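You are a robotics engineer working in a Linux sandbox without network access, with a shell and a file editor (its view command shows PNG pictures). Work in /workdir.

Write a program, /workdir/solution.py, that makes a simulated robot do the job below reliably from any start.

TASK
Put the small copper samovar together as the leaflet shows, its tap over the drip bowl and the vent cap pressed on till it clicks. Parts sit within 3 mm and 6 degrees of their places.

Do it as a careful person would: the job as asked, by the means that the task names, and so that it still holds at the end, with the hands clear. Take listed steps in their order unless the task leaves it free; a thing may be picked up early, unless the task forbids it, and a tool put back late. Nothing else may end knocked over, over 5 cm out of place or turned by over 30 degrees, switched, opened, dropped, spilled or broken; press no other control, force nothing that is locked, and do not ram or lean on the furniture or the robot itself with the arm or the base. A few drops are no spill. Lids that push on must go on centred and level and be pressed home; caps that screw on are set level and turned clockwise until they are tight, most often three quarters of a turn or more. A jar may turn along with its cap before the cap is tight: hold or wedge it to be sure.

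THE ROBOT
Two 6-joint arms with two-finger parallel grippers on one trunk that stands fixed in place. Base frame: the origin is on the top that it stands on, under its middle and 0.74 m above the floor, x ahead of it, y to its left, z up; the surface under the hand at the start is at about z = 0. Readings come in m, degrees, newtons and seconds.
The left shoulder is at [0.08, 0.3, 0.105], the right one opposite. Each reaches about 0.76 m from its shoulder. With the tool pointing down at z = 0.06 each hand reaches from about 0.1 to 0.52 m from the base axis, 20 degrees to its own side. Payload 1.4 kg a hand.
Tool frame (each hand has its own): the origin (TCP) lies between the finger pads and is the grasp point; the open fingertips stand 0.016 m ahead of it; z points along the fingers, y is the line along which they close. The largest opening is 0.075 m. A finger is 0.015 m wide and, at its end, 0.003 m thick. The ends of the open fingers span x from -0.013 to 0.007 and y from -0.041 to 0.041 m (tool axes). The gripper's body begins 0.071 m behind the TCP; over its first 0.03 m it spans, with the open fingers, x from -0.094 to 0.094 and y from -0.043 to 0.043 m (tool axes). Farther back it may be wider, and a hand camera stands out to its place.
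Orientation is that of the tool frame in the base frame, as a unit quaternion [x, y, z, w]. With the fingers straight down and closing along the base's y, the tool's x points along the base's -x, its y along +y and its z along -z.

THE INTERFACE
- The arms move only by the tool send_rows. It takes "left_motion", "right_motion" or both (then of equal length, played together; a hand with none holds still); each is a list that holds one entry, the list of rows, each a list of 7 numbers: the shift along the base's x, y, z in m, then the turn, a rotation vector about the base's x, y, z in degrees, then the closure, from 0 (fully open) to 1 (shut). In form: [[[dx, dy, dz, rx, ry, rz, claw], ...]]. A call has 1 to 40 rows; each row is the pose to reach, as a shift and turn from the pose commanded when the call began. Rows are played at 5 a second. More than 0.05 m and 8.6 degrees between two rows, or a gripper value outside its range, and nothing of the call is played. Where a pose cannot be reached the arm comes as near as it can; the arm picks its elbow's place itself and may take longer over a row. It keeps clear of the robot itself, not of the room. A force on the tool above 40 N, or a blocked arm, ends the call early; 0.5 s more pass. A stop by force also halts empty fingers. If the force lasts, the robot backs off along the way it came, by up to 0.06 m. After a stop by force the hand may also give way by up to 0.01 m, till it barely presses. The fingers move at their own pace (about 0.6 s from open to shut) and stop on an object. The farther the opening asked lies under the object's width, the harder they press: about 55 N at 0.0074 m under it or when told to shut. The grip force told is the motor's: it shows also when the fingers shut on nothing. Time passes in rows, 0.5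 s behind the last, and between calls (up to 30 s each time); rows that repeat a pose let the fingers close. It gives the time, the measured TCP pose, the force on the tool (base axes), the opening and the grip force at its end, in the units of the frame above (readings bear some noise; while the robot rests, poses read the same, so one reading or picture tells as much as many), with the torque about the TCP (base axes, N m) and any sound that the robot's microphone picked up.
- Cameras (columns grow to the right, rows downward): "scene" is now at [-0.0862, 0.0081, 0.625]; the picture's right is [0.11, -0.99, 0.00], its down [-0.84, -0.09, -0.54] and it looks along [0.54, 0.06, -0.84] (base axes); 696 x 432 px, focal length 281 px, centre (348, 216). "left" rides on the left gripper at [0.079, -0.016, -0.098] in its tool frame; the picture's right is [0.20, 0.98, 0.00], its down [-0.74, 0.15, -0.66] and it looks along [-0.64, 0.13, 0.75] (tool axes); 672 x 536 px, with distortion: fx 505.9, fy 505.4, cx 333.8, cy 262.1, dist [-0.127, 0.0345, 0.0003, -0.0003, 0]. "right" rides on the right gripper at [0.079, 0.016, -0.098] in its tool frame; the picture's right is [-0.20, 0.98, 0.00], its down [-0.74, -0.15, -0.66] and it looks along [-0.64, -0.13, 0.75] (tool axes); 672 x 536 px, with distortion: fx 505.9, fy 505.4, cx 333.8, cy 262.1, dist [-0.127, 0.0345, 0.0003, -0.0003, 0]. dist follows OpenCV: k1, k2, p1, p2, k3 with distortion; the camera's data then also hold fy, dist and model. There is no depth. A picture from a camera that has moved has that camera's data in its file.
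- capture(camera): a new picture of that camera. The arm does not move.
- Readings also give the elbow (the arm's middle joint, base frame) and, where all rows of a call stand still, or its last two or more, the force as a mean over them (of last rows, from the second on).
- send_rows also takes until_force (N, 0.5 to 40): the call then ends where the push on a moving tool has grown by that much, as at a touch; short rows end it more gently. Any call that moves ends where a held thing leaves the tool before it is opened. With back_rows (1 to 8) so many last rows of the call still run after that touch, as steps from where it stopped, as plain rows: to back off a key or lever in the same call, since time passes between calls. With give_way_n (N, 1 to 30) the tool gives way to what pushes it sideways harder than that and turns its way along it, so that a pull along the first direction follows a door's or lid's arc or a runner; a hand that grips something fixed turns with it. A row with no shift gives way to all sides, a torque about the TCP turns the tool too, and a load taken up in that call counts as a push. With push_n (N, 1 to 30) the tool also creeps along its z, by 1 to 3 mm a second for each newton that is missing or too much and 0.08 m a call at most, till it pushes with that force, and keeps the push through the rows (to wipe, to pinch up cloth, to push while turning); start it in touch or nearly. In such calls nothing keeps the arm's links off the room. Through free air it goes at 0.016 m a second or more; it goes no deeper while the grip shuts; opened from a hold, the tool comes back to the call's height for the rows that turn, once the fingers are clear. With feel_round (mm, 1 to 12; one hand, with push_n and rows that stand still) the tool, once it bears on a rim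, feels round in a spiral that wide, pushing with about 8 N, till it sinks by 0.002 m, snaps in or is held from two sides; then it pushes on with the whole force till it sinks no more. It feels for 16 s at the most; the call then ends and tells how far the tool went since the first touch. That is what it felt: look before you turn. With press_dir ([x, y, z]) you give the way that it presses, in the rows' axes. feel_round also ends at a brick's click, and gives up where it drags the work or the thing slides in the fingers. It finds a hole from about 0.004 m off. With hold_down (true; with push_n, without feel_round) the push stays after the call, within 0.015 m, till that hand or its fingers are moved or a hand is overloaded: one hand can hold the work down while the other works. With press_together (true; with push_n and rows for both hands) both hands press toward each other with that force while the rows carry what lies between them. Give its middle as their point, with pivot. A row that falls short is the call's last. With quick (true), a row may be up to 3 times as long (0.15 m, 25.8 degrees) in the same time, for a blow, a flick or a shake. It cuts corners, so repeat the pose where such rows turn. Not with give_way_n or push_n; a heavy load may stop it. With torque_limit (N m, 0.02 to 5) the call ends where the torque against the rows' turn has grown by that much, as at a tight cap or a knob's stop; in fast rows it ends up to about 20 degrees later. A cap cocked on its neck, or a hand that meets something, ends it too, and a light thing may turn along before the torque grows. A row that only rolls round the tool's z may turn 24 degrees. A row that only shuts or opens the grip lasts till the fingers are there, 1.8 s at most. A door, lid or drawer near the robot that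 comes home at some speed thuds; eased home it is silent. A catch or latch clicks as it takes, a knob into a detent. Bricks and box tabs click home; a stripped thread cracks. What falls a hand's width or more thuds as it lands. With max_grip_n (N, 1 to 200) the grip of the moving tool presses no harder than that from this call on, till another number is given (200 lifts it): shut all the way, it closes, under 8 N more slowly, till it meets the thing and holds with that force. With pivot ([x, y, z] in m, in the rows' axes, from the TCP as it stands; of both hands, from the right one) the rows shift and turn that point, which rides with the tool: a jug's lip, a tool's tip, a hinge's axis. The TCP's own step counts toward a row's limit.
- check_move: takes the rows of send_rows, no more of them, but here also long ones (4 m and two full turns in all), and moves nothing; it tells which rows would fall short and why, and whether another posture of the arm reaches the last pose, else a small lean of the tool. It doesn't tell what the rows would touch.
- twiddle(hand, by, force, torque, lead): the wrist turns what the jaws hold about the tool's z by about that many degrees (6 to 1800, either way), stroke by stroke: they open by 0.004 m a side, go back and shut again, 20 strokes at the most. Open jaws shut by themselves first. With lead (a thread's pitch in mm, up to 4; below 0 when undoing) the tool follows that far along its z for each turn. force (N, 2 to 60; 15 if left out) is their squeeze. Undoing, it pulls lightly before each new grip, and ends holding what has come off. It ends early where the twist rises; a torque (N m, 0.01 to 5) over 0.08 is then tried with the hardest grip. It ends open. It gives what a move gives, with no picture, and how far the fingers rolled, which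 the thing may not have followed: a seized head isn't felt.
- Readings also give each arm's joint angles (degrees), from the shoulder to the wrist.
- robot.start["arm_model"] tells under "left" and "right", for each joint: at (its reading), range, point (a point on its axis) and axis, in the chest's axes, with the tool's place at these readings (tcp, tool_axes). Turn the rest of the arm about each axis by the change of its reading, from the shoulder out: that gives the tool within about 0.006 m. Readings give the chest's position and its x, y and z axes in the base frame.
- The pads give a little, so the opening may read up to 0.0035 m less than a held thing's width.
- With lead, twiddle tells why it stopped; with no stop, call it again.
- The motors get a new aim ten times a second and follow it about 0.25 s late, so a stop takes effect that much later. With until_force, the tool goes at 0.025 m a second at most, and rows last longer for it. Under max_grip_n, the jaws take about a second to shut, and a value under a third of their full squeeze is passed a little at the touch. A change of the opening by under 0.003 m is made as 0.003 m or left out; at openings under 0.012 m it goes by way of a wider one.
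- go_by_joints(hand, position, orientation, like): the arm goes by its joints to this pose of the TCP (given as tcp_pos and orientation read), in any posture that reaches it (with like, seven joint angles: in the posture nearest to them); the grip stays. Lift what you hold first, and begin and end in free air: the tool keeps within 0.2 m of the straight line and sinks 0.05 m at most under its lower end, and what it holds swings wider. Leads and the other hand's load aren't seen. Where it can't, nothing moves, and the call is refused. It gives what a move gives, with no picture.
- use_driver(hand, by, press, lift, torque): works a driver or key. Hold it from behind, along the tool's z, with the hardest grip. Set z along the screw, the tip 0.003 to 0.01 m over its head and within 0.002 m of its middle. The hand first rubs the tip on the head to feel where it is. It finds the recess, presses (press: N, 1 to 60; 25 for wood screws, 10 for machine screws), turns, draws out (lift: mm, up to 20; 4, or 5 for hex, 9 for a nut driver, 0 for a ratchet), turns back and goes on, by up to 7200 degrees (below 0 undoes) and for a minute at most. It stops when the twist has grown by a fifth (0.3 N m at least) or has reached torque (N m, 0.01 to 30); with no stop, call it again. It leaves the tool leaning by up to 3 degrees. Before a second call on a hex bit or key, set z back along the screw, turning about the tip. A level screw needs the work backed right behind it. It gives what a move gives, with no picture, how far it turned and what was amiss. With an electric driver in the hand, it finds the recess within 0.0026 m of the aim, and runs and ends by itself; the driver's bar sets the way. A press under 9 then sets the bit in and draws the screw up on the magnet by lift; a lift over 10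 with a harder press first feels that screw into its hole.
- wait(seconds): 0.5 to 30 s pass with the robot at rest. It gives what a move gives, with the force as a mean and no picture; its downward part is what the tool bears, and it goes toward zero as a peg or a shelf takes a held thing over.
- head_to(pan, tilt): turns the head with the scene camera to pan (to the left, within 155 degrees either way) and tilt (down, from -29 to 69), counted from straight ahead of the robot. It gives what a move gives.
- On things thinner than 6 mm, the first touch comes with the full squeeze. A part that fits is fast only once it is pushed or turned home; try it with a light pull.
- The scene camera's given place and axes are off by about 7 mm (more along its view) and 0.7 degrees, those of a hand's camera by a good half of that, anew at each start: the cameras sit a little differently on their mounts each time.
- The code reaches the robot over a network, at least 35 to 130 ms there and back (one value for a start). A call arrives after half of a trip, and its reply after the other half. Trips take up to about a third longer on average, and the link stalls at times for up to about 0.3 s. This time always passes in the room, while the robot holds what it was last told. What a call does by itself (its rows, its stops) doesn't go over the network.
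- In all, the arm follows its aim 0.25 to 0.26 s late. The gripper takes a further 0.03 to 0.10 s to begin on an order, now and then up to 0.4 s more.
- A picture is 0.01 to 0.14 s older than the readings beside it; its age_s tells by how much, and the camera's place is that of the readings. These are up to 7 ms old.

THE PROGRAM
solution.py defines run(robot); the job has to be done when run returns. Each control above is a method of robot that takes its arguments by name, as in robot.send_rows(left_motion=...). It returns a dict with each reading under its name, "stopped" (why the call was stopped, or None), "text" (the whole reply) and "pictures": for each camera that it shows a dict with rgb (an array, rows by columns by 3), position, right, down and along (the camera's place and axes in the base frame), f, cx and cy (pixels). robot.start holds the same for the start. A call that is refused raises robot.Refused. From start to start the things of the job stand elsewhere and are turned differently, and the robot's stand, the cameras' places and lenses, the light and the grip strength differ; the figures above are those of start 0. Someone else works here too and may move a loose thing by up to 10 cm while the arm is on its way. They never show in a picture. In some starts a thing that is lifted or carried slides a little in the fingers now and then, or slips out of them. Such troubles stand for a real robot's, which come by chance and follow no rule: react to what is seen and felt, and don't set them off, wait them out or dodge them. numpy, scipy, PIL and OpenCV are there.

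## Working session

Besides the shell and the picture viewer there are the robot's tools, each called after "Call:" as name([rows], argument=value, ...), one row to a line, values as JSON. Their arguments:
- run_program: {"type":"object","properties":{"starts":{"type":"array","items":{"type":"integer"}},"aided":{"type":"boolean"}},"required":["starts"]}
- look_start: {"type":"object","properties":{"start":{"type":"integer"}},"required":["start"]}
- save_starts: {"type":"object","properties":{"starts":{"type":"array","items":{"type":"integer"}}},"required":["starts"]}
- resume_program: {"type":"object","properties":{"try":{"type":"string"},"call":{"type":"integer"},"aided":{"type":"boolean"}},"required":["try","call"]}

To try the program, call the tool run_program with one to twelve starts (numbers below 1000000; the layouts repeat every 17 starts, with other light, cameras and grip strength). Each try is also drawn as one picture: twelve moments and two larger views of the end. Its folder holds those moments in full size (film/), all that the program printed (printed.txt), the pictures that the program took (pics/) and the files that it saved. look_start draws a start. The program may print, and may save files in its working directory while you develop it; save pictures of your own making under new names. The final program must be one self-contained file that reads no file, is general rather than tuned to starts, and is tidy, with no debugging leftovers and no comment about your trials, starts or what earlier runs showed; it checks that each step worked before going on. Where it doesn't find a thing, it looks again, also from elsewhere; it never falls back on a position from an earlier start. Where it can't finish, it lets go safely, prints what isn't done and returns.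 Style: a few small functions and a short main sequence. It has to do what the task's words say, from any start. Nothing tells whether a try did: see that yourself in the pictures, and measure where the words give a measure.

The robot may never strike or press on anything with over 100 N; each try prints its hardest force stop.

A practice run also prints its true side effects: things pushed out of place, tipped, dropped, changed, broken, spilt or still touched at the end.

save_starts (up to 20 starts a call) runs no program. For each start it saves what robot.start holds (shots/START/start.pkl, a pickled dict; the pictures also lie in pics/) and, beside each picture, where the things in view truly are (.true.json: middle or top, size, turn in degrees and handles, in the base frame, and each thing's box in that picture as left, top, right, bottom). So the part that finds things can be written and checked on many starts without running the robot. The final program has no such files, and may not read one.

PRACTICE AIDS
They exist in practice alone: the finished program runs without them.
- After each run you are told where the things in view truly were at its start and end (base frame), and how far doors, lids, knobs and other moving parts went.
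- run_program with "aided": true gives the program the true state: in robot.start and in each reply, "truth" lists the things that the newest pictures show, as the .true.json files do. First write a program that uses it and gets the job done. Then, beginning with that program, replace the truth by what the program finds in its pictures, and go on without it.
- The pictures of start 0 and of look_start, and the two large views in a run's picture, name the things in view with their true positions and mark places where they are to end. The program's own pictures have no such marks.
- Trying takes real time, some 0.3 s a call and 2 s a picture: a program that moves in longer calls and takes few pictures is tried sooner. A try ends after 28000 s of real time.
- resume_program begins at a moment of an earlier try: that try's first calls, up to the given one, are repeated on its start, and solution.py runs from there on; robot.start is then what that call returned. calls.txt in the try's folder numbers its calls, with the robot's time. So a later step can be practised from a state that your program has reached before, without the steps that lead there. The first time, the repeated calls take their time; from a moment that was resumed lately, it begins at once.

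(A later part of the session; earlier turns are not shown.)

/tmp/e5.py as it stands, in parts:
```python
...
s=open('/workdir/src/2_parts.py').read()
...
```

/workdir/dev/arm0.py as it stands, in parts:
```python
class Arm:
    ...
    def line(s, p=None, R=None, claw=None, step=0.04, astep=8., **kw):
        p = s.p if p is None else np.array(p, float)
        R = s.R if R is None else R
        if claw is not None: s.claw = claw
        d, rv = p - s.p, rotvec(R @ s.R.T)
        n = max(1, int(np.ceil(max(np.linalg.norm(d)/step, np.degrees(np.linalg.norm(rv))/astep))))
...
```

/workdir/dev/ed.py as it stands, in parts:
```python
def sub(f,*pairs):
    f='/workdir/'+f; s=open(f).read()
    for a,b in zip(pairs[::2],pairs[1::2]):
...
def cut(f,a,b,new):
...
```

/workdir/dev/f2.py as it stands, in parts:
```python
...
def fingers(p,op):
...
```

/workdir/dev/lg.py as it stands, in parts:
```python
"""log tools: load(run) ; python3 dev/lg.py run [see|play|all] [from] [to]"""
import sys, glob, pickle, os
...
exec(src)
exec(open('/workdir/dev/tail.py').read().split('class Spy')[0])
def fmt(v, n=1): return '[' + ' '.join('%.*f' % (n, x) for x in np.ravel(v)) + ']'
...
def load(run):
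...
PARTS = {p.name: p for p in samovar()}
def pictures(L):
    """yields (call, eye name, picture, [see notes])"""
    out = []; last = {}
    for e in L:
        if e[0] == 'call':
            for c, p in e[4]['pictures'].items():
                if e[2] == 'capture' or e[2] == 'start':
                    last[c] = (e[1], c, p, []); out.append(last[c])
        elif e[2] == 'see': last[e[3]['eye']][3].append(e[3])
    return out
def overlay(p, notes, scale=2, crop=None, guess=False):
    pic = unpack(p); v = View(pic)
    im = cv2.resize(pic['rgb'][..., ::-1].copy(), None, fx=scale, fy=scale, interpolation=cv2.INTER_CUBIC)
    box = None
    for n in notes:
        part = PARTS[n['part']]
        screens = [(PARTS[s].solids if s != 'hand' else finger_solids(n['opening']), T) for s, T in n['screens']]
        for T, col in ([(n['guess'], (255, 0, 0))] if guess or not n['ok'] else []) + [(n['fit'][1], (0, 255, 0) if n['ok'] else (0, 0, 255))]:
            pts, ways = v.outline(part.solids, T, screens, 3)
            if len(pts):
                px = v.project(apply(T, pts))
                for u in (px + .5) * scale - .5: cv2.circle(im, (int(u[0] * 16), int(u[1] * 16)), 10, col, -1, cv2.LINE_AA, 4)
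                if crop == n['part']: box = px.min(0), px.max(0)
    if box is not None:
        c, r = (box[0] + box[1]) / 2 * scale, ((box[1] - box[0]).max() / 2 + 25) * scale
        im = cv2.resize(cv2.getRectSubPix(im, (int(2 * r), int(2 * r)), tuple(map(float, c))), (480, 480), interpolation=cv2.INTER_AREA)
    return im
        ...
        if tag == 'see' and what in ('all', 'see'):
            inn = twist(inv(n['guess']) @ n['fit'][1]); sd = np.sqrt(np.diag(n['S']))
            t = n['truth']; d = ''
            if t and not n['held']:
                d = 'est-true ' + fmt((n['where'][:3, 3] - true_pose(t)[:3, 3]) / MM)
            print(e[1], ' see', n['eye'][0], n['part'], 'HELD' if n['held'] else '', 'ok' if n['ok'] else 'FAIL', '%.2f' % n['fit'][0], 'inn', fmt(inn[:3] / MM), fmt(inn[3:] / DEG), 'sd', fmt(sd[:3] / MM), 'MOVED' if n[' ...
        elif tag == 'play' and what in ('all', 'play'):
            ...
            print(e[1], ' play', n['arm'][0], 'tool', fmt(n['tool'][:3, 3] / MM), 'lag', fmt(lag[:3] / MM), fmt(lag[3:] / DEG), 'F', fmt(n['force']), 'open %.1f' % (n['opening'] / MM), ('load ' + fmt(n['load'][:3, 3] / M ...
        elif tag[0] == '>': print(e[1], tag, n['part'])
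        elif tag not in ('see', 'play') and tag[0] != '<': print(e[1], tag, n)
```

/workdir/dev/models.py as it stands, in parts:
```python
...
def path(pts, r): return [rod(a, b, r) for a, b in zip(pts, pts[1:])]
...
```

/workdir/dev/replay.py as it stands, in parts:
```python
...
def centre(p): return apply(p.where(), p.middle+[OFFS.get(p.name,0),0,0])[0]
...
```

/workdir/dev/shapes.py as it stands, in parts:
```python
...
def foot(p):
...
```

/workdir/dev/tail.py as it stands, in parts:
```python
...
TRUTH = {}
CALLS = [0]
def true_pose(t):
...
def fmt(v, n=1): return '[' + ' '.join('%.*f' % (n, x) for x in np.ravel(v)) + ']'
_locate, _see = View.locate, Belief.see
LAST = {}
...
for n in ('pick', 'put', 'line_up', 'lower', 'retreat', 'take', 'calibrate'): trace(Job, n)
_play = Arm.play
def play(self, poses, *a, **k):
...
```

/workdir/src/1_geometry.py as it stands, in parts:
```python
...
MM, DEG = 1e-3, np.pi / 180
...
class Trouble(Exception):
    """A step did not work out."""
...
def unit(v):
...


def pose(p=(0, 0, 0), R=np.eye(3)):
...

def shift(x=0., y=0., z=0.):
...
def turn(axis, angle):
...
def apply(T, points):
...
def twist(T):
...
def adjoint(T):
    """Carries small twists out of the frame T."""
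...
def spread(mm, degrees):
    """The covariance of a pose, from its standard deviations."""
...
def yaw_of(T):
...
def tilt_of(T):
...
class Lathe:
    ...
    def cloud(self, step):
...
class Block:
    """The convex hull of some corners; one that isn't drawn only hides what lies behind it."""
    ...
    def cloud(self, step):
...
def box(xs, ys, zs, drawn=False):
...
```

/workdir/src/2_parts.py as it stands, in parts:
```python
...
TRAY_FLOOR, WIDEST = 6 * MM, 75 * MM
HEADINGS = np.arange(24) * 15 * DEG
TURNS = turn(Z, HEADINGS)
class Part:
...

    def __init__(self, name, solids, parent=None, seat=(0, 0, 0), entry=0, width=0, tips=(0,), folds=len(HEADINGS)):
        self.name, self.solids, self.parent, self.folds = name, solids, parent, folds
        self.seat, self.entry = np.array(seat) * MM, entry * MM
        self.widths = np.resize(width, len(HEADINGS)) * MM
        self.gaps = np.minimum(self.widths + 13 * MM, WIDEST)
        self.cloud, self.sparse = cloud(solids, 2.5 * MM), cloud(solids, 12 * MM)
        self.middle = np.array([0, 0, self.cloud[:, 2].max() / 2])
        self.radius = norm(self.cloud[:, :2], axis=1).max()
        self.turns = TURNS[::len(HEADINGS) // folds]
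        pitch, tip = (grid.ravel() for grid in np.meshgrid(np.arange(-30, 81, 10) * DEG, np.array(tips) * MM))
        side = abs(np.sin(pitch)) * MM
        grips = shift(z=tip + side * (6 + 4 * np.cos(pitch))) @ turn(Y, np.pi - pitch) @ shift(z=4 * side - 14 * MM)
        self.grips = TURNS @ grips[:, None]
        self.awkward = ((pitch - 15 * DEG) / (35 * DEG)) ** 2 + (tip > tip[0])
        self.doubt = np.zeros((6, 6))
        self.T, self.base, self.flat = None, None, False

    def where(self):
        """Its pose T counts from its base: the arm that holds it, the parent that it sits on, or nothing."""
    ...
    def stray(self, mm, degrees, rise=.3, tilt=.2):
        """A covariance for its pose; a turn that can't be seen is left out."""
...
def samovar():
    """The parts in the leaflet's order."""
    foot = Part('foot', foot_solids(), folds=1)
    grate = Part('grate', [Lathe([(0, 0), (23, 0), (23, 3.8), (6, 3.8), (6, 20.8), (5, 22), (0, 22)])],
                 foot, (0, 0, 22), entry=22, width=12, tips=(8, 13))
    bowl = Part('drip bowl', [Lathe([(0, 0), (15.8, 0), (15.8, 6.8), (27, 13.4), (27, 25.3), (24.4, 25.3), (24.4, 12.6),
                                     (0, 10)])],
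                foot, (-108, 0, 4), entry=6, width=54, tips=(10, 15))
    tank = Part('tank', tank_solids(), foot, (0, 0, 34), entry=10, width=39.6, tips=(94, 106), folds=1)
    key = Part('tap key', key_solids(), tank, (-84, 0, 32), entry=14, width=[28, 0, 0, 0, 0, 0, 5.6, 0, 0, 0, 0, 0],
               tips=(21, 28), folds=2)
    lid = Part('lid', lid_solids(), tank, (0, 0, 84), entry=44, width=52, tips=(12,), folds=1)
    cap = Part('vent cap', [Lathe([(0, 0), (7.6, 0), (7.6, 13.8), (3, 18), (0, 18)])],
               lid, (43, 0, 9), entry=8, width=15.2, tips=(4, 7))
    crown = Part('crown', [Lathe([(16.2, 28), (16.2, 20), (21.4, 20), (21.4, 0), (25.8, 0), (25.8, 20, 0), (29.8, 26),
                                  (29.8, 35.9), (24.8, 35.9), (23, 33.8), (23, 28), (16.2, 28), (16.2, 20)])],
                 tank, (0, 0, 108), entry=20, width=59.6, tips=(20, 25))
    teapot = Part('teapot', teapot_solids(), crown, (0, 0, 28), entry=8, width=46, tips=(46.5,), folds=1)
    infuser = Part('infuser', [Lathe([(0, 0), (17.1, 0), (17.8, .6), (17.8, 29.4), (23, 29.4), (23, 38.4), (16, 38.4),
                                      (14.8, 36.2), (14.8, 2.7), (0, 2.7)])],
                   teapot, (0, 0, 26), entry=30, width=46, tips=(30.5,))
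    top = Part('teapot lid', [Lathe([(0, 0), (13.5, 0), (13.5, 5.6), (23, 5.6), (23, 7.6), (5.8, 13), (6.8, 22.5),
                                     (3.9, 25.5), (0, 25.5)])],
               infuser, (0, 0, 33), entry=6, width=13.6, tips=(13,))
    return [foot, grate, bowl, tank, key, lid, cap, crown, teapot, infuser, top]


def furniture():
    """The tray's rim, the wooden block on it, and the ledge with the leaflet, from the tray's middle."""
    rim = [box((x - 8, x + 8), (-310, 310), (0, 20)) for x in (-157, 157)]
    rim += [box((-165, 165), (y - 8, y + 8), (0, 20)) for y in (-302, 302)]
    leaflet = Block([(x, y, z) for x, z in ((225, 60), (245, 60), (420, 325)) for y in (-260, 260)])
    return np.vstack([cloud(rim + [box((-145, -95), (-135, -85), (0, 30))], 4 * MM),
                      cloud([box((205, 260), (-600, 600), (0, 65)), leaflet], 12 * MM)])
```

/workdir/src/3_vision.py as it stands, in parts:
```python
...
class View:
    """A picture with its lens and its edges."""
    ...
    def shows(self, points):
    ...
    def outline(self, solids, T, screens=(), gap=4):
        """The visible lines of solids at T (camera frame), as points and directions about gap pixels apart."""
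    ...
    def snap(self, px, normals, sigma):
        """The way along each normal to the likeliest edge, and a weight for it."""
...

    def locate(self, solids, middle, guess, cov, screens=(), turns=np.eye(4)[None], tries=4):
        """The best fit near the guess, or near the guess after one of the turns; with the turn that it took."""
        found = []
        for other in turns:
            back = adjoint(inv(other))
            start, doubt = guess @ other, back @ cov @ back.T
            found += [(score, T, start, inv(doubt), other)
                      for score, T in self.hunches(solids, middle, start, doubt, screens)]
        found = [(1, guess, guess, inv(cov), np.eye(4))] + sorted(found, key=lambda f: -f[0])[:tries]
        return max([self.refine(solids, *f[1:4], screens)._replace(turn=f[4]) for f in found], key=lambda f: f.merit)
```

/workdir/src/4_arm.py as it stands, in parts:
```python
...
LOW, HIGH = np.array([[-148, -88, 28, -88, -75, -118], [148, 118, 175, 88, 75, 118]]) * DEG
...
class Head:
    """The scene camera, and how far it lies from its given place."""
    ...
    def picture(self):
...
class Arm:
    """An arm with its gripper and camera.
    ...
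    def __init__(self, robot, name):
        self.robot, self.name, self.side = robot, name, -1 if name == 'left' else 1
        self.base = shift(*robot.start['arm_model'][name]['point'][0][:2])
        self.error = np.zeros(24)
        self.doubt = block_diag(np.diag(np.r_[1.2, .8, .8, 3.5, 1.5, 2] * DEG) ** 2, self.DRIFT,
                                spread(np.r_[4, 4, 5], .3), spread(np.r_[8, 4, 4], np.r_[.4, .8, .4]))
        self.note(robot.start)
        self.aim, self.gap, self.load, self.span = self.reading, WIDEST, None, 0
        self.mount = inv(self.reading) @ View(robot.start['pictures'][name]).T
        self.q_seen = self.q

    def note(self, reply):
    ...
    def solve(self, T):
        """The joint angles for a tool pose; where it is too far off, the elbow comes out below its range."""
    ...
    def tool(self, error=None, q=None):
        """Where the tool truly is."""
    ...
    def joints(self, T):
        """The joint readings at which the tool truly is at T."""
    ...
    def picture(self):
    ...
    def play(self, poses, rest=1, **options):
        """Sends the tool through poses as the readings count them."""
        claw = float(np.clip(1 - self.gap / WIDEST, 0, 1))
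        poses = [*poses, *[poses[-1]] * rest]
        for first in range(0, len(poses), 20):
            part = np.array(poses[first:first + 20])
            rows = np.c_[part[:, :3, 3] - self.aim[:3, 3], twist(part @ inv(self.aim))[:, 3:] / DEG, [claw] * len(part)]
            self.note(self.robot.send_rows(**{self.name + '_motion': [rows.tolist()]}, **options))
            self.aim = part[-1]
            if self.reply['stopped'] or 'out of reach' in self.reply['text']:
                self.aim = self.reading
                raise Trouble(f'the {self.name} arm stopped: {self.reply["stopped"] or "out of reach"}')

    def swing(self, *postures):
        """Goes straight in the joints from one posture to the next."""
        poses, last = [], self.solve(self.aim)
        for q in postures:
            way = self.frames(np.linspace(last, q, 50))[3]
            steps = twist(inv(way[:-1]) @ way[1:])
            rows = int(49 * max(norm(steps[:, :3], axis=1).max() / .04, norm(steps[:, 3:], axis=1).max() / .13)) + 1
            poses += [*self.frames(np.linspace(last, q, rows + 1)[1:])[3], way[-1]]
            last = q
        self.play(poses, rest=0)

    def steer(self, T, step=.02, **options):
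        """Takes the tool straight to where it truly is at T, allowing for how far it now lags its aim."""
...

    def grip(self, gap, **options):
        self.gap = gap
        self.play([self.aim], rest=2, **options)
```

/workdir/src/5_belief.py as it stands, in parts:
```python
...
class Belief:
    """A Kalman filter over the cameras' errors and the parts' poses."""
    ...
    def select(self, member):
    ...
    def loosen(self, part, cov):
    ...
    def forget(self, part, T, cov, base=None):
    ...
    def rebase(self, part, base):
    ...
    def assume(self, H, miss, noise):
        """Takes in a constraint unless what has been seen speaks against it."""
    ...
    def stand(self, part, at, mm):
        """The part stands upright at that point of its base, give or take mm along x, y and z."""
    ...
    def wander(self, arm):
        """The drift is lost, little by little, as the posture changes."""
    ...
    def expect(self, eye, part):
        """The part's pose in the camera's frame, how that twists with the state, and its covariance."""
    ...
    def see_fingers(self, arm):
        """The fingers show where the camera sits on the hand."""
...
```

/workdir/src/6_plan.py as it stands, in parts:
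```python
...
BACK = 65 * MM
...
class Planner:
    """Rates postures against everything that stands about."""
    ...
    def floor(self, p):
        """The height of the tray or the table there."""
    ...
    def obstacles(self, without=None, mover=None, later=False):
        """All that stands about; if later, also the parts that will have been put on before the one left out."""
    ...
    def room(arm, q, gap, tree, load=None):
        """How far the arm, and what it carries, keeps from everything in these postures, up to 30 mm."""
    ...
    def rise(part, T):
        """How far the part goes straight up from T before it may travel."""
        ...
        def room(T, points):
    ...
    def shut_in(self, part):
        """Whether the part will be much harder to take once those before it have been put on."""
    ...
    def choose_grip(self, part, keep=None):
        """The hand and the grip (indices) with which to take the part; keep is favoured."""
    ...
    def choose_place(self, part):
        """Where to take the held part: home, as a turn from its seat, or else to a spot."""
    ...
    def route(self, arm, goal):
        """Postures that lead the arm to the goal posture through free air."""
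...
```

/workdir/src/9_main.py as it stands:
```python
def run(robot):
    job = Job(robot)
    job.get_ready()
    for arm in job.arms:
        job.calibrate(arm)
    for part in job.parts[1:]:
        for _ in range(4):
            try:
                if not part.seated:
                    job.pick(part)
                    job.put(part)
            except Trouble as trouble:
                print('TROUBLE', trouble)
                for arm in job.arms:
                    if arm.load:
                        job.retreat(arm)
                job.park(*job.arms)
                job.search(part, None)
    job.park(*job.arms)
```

```bash
cd /workdir/dev; cat > /tmp/e6.py <<'EOF'
import sys; sys.path.insert(0,'/workdir/dev')
from ed import *
cut('src/2_parts.py','def furniture():',None,'''def furniture():
    """The tray's rim, the wooden block on it, and the ledge with the leaflet, from the tray's middle."""
    rim = [box((x - 4, x + 4), (-310, 310), (0, 15)) for x in (-161, 161)]
    rim += [box((-165, 165), (y - 4, y + 4), (0, 15)) for y in (-306, 306)]
    leaflet = Block([(x, y, z) for x, z in ((225, 60), (245, 60), (420, 325)) for y in (-260, 260)])
    return np.vstack([cloud(rim + [box((-129, -91), (-144, -107), (0, 21))], 3 * MM),
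                      cloud([box((205, 260), (-600, 600), (0, 65)), leaflet], 12 * MM)])


''')
sub('src/2_parts.py','''        self.T, self.base, self.flat = None, None, False
''','''        self.T, self.base, self.sure, self.flat, self.decoys = None, None, False, False, []
        self.leans = np.r_[[shift()], pose(self.middle) @ TURNS[::4] @ turn(Y, 13 * DEG) @ inv(TURNS[::4])
                           @ pose(-self.middle)]
        self.rests = np.r_[self.leans, TURNS[1:12] if folds == 2 else np.zeros((0, 4, 4))]
        if lying:
            self.rests = np.r_[self.rests, TURNS @ shift(z=lying * MM) @ turn(Y, np.pi / 2) @ pose(-self.middle)]
''','tips=(0,), folds=len(HEADINGS)):','tips=(0,), folds=len(HEADINGS),\n                 lying=0):','tips=(4, 7))','tips=(4, 7), lying=7.6)','tips=(21, 28), folds=2','tips=(21, 28), folds=2, lying=6')
sub('src/3_vision.py','''    def locate(self,''','''    def facing(self, solids, T, screens):
        """The turn about its axis at which the smaller solids on a body meet edges best, and by what margin."""
        turns, scores = turn(Z, np.arange(90) * 4 * DEG), []
        for other in T @ turns:
            points, ways = self.outline(solids[1:], other, [*screens, (solids[:1], T)], 3)
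            scores.append((self.snap(*self.trace(other, points, ways), 2)[1] - .35).sum() if len(points) else 0)
        best = np.argmax(scores)
        return turns[best], scores[best] - np.roll(scores, -best)[6:-5].max()

    def locate(self,''')
sub('src/4_arm.py','''        self.aim, self.gap, self.load, self.span = self.reading, WIDEST, None, 0
''','''        self.aim, self.gap, self.load, self.span, self.way_out = self.reading, WIDEST, None, 0, None
''','''            if self.reply['stopped'] or 'out of reach' in self.reply['text']:
                self.aim = self.reading
                raise Trouble(f'the {self.name} arm stopped: {self.reply["stopped"] or "out of reach"}')
''','''            if self.reply['stopped']:
                self.aim = self.reading
                raise Trouble(self.reply['stopped'])
            if 'out of reach' in self.reply['text'] and norm((self.aim - self.reading)[:3, 3]) > .02:
                self.aim = self.reading
                raise Trouble(f'the {self.name} arm fell short')
''','''        poses, last = [], self.solve(self.aim)
''','''        if norm((self.aim - self.reading)[:3, 3]) > 9 * MM:
            self.aim = self.reading
        poses, last = [], self.solve(self.aim)
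''','        self.play(poses, rest=0)\n','        self.play(poses, rest=2)\n','''    def grip(self, gap, **options):''','''    def withdraw(self):
        """Leaves a tight place in a straight line."""
        T, self.way_out = self.way_out, None
        if T is not None:
            self.steer(T, step=.015)

    def holds(self):
        return abs(self.opening + 1.5 * MM - self.span) < 3.5 * MM

    def grip(self, gap, **options):''')
open('/workdir/src/7_eyes.py','w').write('''# ---------------------------------------------------------------- moving about and looking

class Watch:
    """Moves the arms through free air and keeps track of the parts."""

    def __init__(self, robot):
        self.robot, self.head, self.arms = robot, Head(robot), [Arm(robot, 'left'), Arm(robot, 'right')]
        self.parts = samovar()
        self.foot = self.parts[0]
        self.belief, self.planner = Belief([self.head, *self.arms], self.parts), Planner(self.arms, self.parts)

    @staticmethod
    def parking(arm):
        return np.array([-80 * arm.side, 8, 70, 75, 0, 0]) * DEG

    def go(self, arm, q):
        arm.withdraw()
        if abs(arm.q - q).max() > 3 * DEG:
            arm.swing(*self.planner.route(arm, q))

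    def park(self, but=None):
        for arm in self.arms:
            if arm is not but and not arm.load:
                self.go(arm, self.parking(arm))

    def travel(self, arm, q):
        self.park(but=arm)
        self.go(arm, q)

    def make_out(self, eye, part):
        """Finds how a part lies of which only the place is roughly known."""
        (guess, _, S), screens = self.belief.expect(eye, part), self.belief.screens(eye, part)
        if part.folds > 1:
            fit = eye.view.locate(part.solids, part.middle, guess, S, screens, part.rests, tries=12)
            other, margin = shift(), np.inf
        else:
            fit = eye.view.locate(part.solids[:1], part.middle, guess, S, screens, tries=6)
            other, margin = eye.view.facing(part.solids, fit.T, screens) if fit.score > .45 else (None, 0)
        part.sure, part.flat = fit.score > .45 and margin > 4, False
        if part.sure:
            self.belief.forget(part, eye.camera(eye.error) @ fit.T @ other, part.stray(5, 5, 5, 4))
        return part.sure

    def see(self, eye, part, keen):
        """Fits a part to the last picture; if keen, also where it may have slid, been pushed or tipped."""
        if part.held:
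            pads = inv(part.T) @ shift(z=8 * MM)
            slide = adjoint(pads) @ spread(np.r_[3, .3, 3], np.r_[1, 4, 1]) @ adjoint(pads).T + part.stray(0, 3, 0, 0)
            turns = pads @ turn(Y, np.array([0, 7, -7, 15, -15, 25, -25]) * DEG) @ inv(pads)
            return self.belief.see(eye, part, [(part, slide)], turns)
        if not part.sure and not self.make_out(eye, part):
            return False
        if not part.flat:
            seen = self.belief.see(eye, part, [(part, part.stray(4, 6, 4, 5))] * keen, part.leans)
        elif part.seated:
            strays = [(self.foot, self.foot.stray(3, 2, 0, 0)), (part, part.stray(0, 3, 0, 0))]
            seen = self.belief.see(eye, part, strays * keen)
        else:
            seen = self.belief.see(eye, part, [(part, part.stray(6, 8, 0, 0))] * keen)
        if seen and not part.flat and not part.base and tilt_of(part.T) < 4 * DEG:
            part.flat = self.belief.stand(part, np.r_[part.T[:2, 3], self.planner.floor(part.T[:, 3])], (50, 50, .3))
        return seen

    @staticmethod
    def in_view(arm, part):
        points = apply(inv(arm.camera(arm.error)) @ part.where(), part.sparse)
        return (arm.view.shows(points) & (points[:, 2] < .45)).mean()

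    def look(self, arm, *keen):
        """Takes a picture and fits the parts that it shows, the best known first. Gives those that were found."""
        arm.picture()
        self.belief.wander(arm)
        shown = [part for part in self.parts if part.T is not None
                 and (part in keen or part is arm.load or self.in_view(arm, part) > (.5 if part.sure else .9))]
        shown.sort(key=lambda part: np.trace(self.belief.expect(arm, part)[2][:3, :3]) / part.radius)
        return [part for part in shown if self.see(arm, part, part in keen)]

    def viewpoints(self, arm, part, count):
        """Postures from which the hand's camera sees the part: a near one, then others as unlike as can be."""
        target, tree = apply(part.where(), part.middle)[0], self.planner.obstacles(mover=arm)
        swing, pitch, roll, far = np.random.default_rng(0).uniform((-1, 0, -1.4, .19), (1, .8, 1.4, .28), (600, 4)).T
        way, far = target - arm.base[:3, 3], far + .6 * part.radius
        R = turn(Z, np.arctan2(way[1], way[0]) + swing) @ turn(Y, np.pi - pitch) @ turn(Z, roll)
        tools = pose(target) @ R @ inv(arm.mount @ shift(0, -.17 * far, far) @ pose(R=arm.mount[:3, :3].T))
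        ray = unit((tools @ arm.mount)[:, None, :3, 3] - target)
        clear = tree.query(target + ray * np.linspace(part.radius + .02, .18, 14)[:, None], distance_upper_bound=.007)
        q = arm.joints(tools)
        q = q[(np.minimum(q - LOW, HIGH - q).min(1) > 6 * DEG) & (tools[:, 2, 3] > .1) & np.isinf(clear[0]).all(1)]
        q = q[self.planner.room(arm, q, WIDEST + .04, tree) >= .03]
        chosen = list(norm(q - arm.q, axis=1).argsort()[:1])
        while len(chosen) < min(count, len(q)):
            chosen.append(norm(q[:, None] - q[chosen], axis=-1).min(1).argmax())
        return q[chosen]

    def inspect(self, part, *also):
        """Looks at the part with a free hand, from one side after another until it is seen."""
        free = [arm for arm in self.arms if not arm.load]
        for arm in sorted(free, key=lambda arm: norm((arm.tool() - part.where())[:3, 3])):
            self.park(but=arm)
            for q in self.viewpoints(arm, part, 2):
                self.go(arm, q)
                if part in self.look(arm, part, *also):
                    return True
        return False

    def find(self, part):
        """Takes one likely place after another from the scene camera, until a hand's camera sees the part there."""
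        for _ in range(5):
            if part.T is None:
                self.search()
            if part.T is not None and self.inspect(part):
                return
            if part.T is not None:
                part.decoys.append(part.where()[:3, 3])
                self.lose(part)
        part.decoys.clear()
        raise Trouble(f'the {part.name} is nowhere to be seen')

    def lose(self, part):
        self.belief.forget(part, None, part.doubt)
        part.sure = part.flat = False

    def get_ready(self):
        """Finds the parts; looks at the foot from several sides show how each arm lies off its readings."""
        for arm in self.arms:
            arm.swing(np.array([0, -18, 92, 76, 0, 0]) * DEG, self.parking(arm))
            arm.picture()
            self.belief.see_fingers(arm)
        self.search()
        for arm in self.arms:
            for q in self.viewpoints(arm, self.foot, 5):
                self.travel(arm, q)
                self.look(arm, self.foot)
        for part in self.parts:
            if not part.sure:
                self.find(part)


''')
open('/workdir/src/8_job.py','w').write('''# ---------------------------------------------------------------- taking and putting

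def apart(A, B):
    """How far two poses are apart, with a radian counted as 0.1 m."""
    return norm(twist(inv(A) @ B) * np.r_[1, 1, 1, .1, .1, .1])


class Job(Watch):
    def approach(self, part):
        """Brings a hand before the part, looking again until the part is where the grip was planned for."""
        choice = self.planner.choose_grip(part)
        for _ in range(4):
            arm, grip, planned = self.arms[choice[0]], part.grips[choice[1:]], part.where()
            arm.withdraw()
            arm.gap, arm.span = part.gaps[choice[2]], part.widths[choice[2]]
            self.travel(arm, arm.joints(planned @ grip @ shift(z=-BACK)))
            if part not in self.look(arm, part):
                self.find(part)
            before, choice = choice, self.planner.choose_grip(part, keep=choice)
            if choice == before and apart(arm.tool(), part.where() @ grip @ shift(z=-BACK)) < .02:
                return arm, grip
        raise Trouble(f'the {part.name} does not stay where it was seen')

    def pick(self, part):
        arm, grip = self.approach(part)
        arm.way_out, planned = arm.tool(), part.where()
        arm.steer(part.where() @ grip @ shift(z=-28 * MM))
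        if part not in self.look(arm, part) or apart(planned, part.where()) > .012:
            raise Trouble(f'the {part.name} is not where it was')
        arm.steer(part.where() @ grip @ shift(z=-8 * MM), step=.01)
        for _ in range(3):
            miss = (part.where() @ grip - arm.tool())[:3, 3]
            if norm(miss) > .9 * MM:
                arm.move(miss, step=.01)
        arm.grip(0)
        if not arm.holds():
            raise Trouble(f'the fingers missed the {part.name}')
        arm.way_out = shift(z=self.planner.rise(part, part.where())) @ arm.tool()
        self.take(arm, part)
        arm.withdraw()
        self.check_held(part)

    def take(self, arm, part):
        """The pads draw the part's axis to their middle."""
        self.belief.rebase(part, arm)
        arm.load, part.flat = part, False
        pads = adjoint(inv(part.T) @ shift(z=8 * MM))
        self.belief.loosen(part, pads @ spread(np.r_[.7, 2, .7], np.r_[2, 1.5, 1]) @ pads.T + part.stray(0, 2, 0, 0))
        z = apply(inv(part.T), np.array([0, 0, 8 * MM]))[0, 2]
        points = np.array([[0, 0, z], [0, 0, z + .02]] + [[0, .02, z]] * int(arm.span < .01))
        across = part.T[1, :3] + 0 * points
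        self.belief.assume(np.c_[across, np.cross(points, across)] @ self.belief.select(part),
                           -apply(part.T, points)[:, 1], np.eye(len(points)) * (.2 * MM) ** 2)

    def check_held(self, part, *also):
        """Looks how the part lies in the fingers. What that hand can't see, the other one looks at."""
        arm = part.base
        if not {part, *also} <= set(self.look(arm, part, *also)):
            seen = self.inspect(part, *also)
            self.park()
            if not seen:
                raise Trouble(f'the {part.name} does not show in the fingers')

    def line_up(self, part, goal, entry, *under):
        """Brings the held part down to just over the place that goal gives."""
        arm, held = part.base, part.T
        self.look(arm, part, *under)
        if apart(held, part.T) > .008:
            raise Trouble(f'the {part.name} has slid in the fingers')
        arm.way_out = arm.tool()
        arm.steer(shift(z=entry + 13 * MM) @ goal() @ inv(part.T), step=.01)
        self.check_held(part, *under)
        arm.steer(shift(z=entry + 7 * MM) @ goal() @ inv(part.T), step=.01)
        for _ in range(5):
            miss = (shift(z=entry + 3 * MM) @ goal() - part.where())[:3, 3]
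            if norm(miss[:2]) < .5 * MM and miss[2] > -2 * MM:
                break
            arm.move(miss * [1, 1, miss[2] < 0], step=.01)

    def lower(self, part, goal):
        """Lets the part straight down to the goal, or till it bears on something. Gives how far it is left above."""
        arm, blocked = part.base, 0
        while blocked < 4 * MM and (miss := (goal - part.where())[:3, 3])[2] < -.3 * MM:
            step = np.clip(-miss[2], 2 * MM, 5 * MM)
            arm.move(np.r_[.6 * miss[:2], -step], step=.003)
            blocked = max(0, blocked + step + miss[2] - (goal - part.where())[2, 3])
        return (part.where() - goal)[2, 3]

    def press(self, part):
        """Pushes the held part down, a little toward the foot's middle and with the hand kept over it, till it snaps."""
        arm, aims = part.base, []
        start, inward = arm.tool(), unit((self.foot.T - part.where())[:3, 3] * [1, 1, 0])
        while len(aims) < 24 and arm.reply[arm.name + '_contact_force'][2] < 35 and not arm.reply.get('heard'):
            depth = start[2, 3] - arm.tool()[2, 3] + 3 * MM
            arm.steer(pose(inward * min(depth, 10 * MM) * .2 - [0, 0, depth]) @ start)
            aims.append(arm.aim)
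        snapped = arm.reply.get('heard') in ('snap', 'click')
        arm.play(aims[::-1] or [arm.aim])
        return snapped

    def let_go(self, arm, home):
        """Opens the fingers and draws them back. A part let go at home is seated, until a picture tells otherwise."""
        part, arm.load = arm.load, None
        self.belief.rebase(part, part.parent if home else None)
        if home:
            self.belief.forget(part, pose(part.seat) @ turn(Z, yaw_of(part.T)), part.stray(.6, 2, .3, .3), part.parent)
            self.belief.loosen(self.foot, self.foot.stray(.5, .2, 0, 0))
        else:
            self.belief.loosen(part, part.stray(1.5, 2, 2, 2))
        arm.way_out = arm.tool() @ shift(z=-BACK)
        arm.grip(min(arm.span + 10 * MM, WIDEST))
        arm.withdraw()

    @staticmethod
    def misfit(part):
        """How far the part is off its place, as a share of what may pass."""
        miss = min((twist(inv(part.home() @ other) @ part.where()) for other in part.turns), key=lambda m: abs(m[5]))
        return max(norm(miss[:3]) / (2.5 * MM), norm(miss[3:5]) / (3 * DEG),
                   abs(miss[5]) / (4 * DEG) * (part.folds < len(HEADINGS)))

    def verify(self, arm, part):
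        """Looks whether the part sits on its place; if not, it counts as loose again."""
        seen = part in self.look(arm, part)
        if not seen or self.in_view(arm, part) < .8 or self.misfit(part) > .7:
            seen = self.inspect(part)
        part.flat = seen and self.misfit(part) < 1
        if not part.flat:
            self.belief.rebase(part, None)
            raise Trouble(f'the {part.name} does not sit on its place')

    def put(self, part):
        """Takes the held part home, or if this grip can't, to a spot from which another can."""
        arm, (turned, spot) = part.base, self.planner.choose_place(part)
        home = spot is None
        goal = (lambda: part.home() @ turned) if home else (lambda: spot)
        self.travel(arm, arm.joints(shift(z=self.planner.rise(part, goal())) @ goal() @ inv(part.T)))
        self.line_up(part, goal, part.entry * home, *[part.parent] * home)
        snaps = home and part.snap
        if self.lower(part, shift(z=snaps) @ goal()) > 3.5 * MM and home:
            raise Trouble(f'the {part.name} met something on the way in')
        snapped = snaps and self.press(part)
        self.let_go(arm, home and (snapped or not snaps))
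        if part.seated:
            self.verify(arm, part)
        elif part not in self.look(arm, part):
            self.find(part)

    def recover(self):
        """Gets the hands out of tight places after a mishap."""
        for arm in self.arms:
            if arm.load and not arm.holds():
                self.lose(arm.load)
                arm.load = None
            if not arm.load and arm.gap == 0:
                arm.grip(min(arm.span + 13 * MM, WIDEST))
            arm.withdraw()

    def move(self, part, until):
        """Picks and puts the part until the condition holds, trying again after mishaps."""
        for _ in range(10):
            try:
                self.recover()
                if part.T is None:
                    self.find(part)
                if not part.held and until():
                    return
                if not part.held:
                    self.pick(part)
                self.put(part)
            except Trouble as trouble:
                print(f'Trying again: {trouble}.')
        raise Trouble(f'the {part.name} could not be put in its place')


''')
open('/workdir/src/9_main.py','w').write('''def run(robot):
    job = Job(robot)
    try:
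        job.get_ready()
        for part in job.parts[1:]:
            if part.name == 'tank':
                for other in job.parts[4:]:
                    job.move(other, until=lambda: not job.planner.shut_in(other))
            job.move(part, until=lambda: part.seated)
    except Trouble as trouble:
        print(f'Stopped: {trouble}.')
    job.park()
''')
sub('src/2_parts.py','''                 lying=0):''','''                 lying=0, snap=0):''','self.seat, self.entry = np.array(seat) * MM, entry * MM','self.seat, self.entry, self.snap = np.array(seat) * MM, entry * MM, snap * MM','lying=7.6)','lying=7.6, snap=3)')
EOF
python3 /tmp/e6.py
cat > aided.py <<'EOF'
RNG = np.random.default_rng(1)
def search(self):
    self.park()
    self.robot.head_to(pan=0, tilt=58)
    self.head.picture()
    self.planner.tray = pose(np.r_[TRUTH['green tray']['centre'][:2], 0])
    for part in self.parts:
        if part.T is None and part.name in TRUTH:
            T = true_pose(TRUTH[part.name])
            T[2, 3] = self.planner.floor(T[:, 3]); T[:2, 3] += RNG.normal(0, .003, 2)
            self.belief.forget(part, T if part.name in ('foot', 'tank') else pose(T[:3, 3]), part.stray(6, 3, 2, 3))
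            if part is self.foot: self.belief.forget(part, T, part.stray(6, 2)); part.sure = part.flat = True
Watch.search = search
EOF
python3 - <<'EOF'
import sys; sys.path.insert(0,'/workdir/dev')
from ed import *
cut('dev/tail.py',"_locate, _see =","_play = Arm.play",'''_locate, _see, _facing = View.locate, Belief.see, View.facing
FITS = []
def locate(self, *a, **k):
    r = _locate(self, *a, **k); FITS.append((r, a[2], a[3])); return r
View.locate = locate
def facing(self, *a):
    r = _facing(self, *a); note('facing', margin=round(float(r[1]), 1), yaw=round(float(yaw_of(r[0]) / DEG))); return r
View.facing = facing
def note_see(self, eye, part, ok, fit, **kw):
    screens = [(n, T) for s, T in self.screens(eye, part) for n in [([p.name for p in self.parts if p.solids is s] + ['hand'])[0]]]
    note('see', eye=getattr(eye, 'name', 'scene'), part=part.name, ok=ok, fit=tuple(fit), guess=FITS[0][1], S=FITS[0][2], held=part.held, seated=part.seated, where=part.where(), T=part.T,
         camera=eye.camera(eye.error), q=getattr(eye, 'q', None), error=eye.error.copy(), opening=getattr(eye, 'opening', 0), screens=screens, truth=TRUTH.get(part.name),
         mount=getattr(eye, 'mount', None), scores=[(f[0].score, f[0].merit) for f in FITS], **kw)
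def see(self, eye, part, *a, **k):
    del FITS[:]; ok = _see(self, eye, part, *a, **k); f, far = FITS[0][0], FITS[-1][0]
    moved = far.score > max(f.score + .03, self.FOUND) and far.merit > f.merit + 6
    note_see(self, eye, part, ok, far if moved else f, moved='MOVED' if moved else '')
    return ok
Belief.see = see
_make_out = Watch.make_out
def make_out(self, eye, part):
    del FITS[:]; ok = _make_out(self, eye, part); note_see(self.belief, eye, part, ok, FITS[0][0], moved='MAKEOUT'); return ok
Watch.make_out = make_out
def trace(cls, name):
    old = getattr(cls, name)
    def new(self, *a, **k):
        note('>' + name, part=getattr(a[0], 'name', None) if a else None, held=a[0].load.name if a and getattr(a[0], 'load', None) else None, args=[x for x in a[1:] if isinstance(x, (bool, np.bool_))])
        r = old(self, *a, **k)
        note('<' + name, poses={p.name: p.where() for p in self.parts if p.T is not None}, result=r if isinstance(r, (bool, float, np.bool_)) else None)
        return r
    setattr(cls, name, new)
for n in ('pick', 'put', 'line_up', 'lower', 'let_go', 'take', 'verify', 'press', 'inspect', 'find', 'lose'): trace(Job, n)
_print = print
def print(*a):
    note('print', text=' '.join(map(str, a))); _print(CALLS[0], ' '.join(map(str, a))[:110])
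''')
sub('dev/lg.py',"inn = twist(inv(n['guess']) @ n['fit'][1])","inn = twist(inv(n['guess']) @ n['fit'][2])","(n['fit'][1], (0, 255, 0)","(n['fit'][2], (0, 255, 0)","'MOVED' if n['moved'] else ''","n['moved']",
    "'%.2f' % n['fit'][0]","'/'.join('%.2f' % s[0] for s in n['scores'])",
    """            if t and not n['held']:
                d = 'est-true ' + fmt((n['where'][:3, 3] - true_pose(t)[:3, 3]) / MM)""",
    """            if t: d = 'e-t ' + fmt((centre(n['part'], n['where']) - t['centre']) / MM) + ' tilt %.0f/%d' % (tilt_of(n['where']) / DEG, t['tilt']) + (' yaw %.0f/%.0f' % (yaw_of(n['where']) / DEG, (t['yaw'] + 270) % 360 - 180) if PARTS[n['part']].folds < 24 else '')""",
    "fmt(inn[3:] / DEG), 'sd', fmt(sd[:3] / MM), ","fmt(inn[3:] / DEG, 0), ",
    "def pictures(L):","def centre(name, T): return apply(T, PARTS[name].middle + [{'foot': -.040, 'tank': -.0265}.get(name, 0), 0, 0])[0]\ndef pictures(L):",
    "elif tag[0] == '>': print(e[1], tag, n['part'])","elif tag[0] == '>': print(e[1], tag, n['part'])\n        elif tag in ('<lower', '<press'): print(e[1], tag, n['result'])")
EOF
cd ..; ./build.sh tail aided && echo built
```

```text
built
```

Call:
run_program(starts=[104], aided=true)

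```text
start 104: the program ran to its end; ended at 587 s after 349 calls; force stops 0; side effects: none; picture: runs/013_start104/film.png
truly, at the start (base frame, m): iron grate middle [0.141, 0.206, 0.012], turned -90.0 degrees; brass drip bowl middle [0.219, 0.082, 0.019], turned 6.0 degrees; copper samovar tank middle [0.407, 0.228, 0.07], turned -106.0 degrees; brass tap key middle [0.183, -0.154, 0.028], turned 112.0 degrees; copper samovar lid middle [0.42, -0.248, 0.02], turned 0.0 degrees; brass crown middle [0.38, -0.428, 0.018], turned 153.0 degrees; small white teapot middle [0.261, -0.297, 0.034], turned 2.0 degrees; steel tea infuser middle [0.062, 0.11, 0.02], turned -31.0 degrees; small teapot lid middle [0.058, -0.15, 0.013], turned 34.0 degrees; brass vent cap middle [0.263, -0.193, 0.015], turned -155.0 degrees; samovar foot middle [0.31, -0.04, 0.028], turned -90.0 degrees; green tray middle [0.33, -0.04, 0.01], turned -90.0 degrees; samovar leaflet middle [0.651, -0.053, 0.193], turned -89.0 degrees
truly, at the end (base frame, m): brass drip bowl middle [0.241, -0.04, 0.024], turned -9.0 degrees; copper samovar tank middle [0.324, -0.041, 0.104], turned -88.0 degrees; brass tap key middle [0.266, -0.042, 0.094], turned 90.0 degrees; copper samovar lid middle [0.351, -0.039, 0.138], turned -88.0 degrees; brass crown middle [0.35, -0.039, 0.166], turned -147.0 degrees; small white teapot middle [0.351, -0.04, 0.204], turned -90.0 degrees; steel tea infuser middle [0.351, -0.04, 0.222], turned -90.0 degrees; small teapot lid middle [0.352, -0.04, 0.248], turned 94.0 degrees
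349 calls 349 cpu 112 clock 587.3
```

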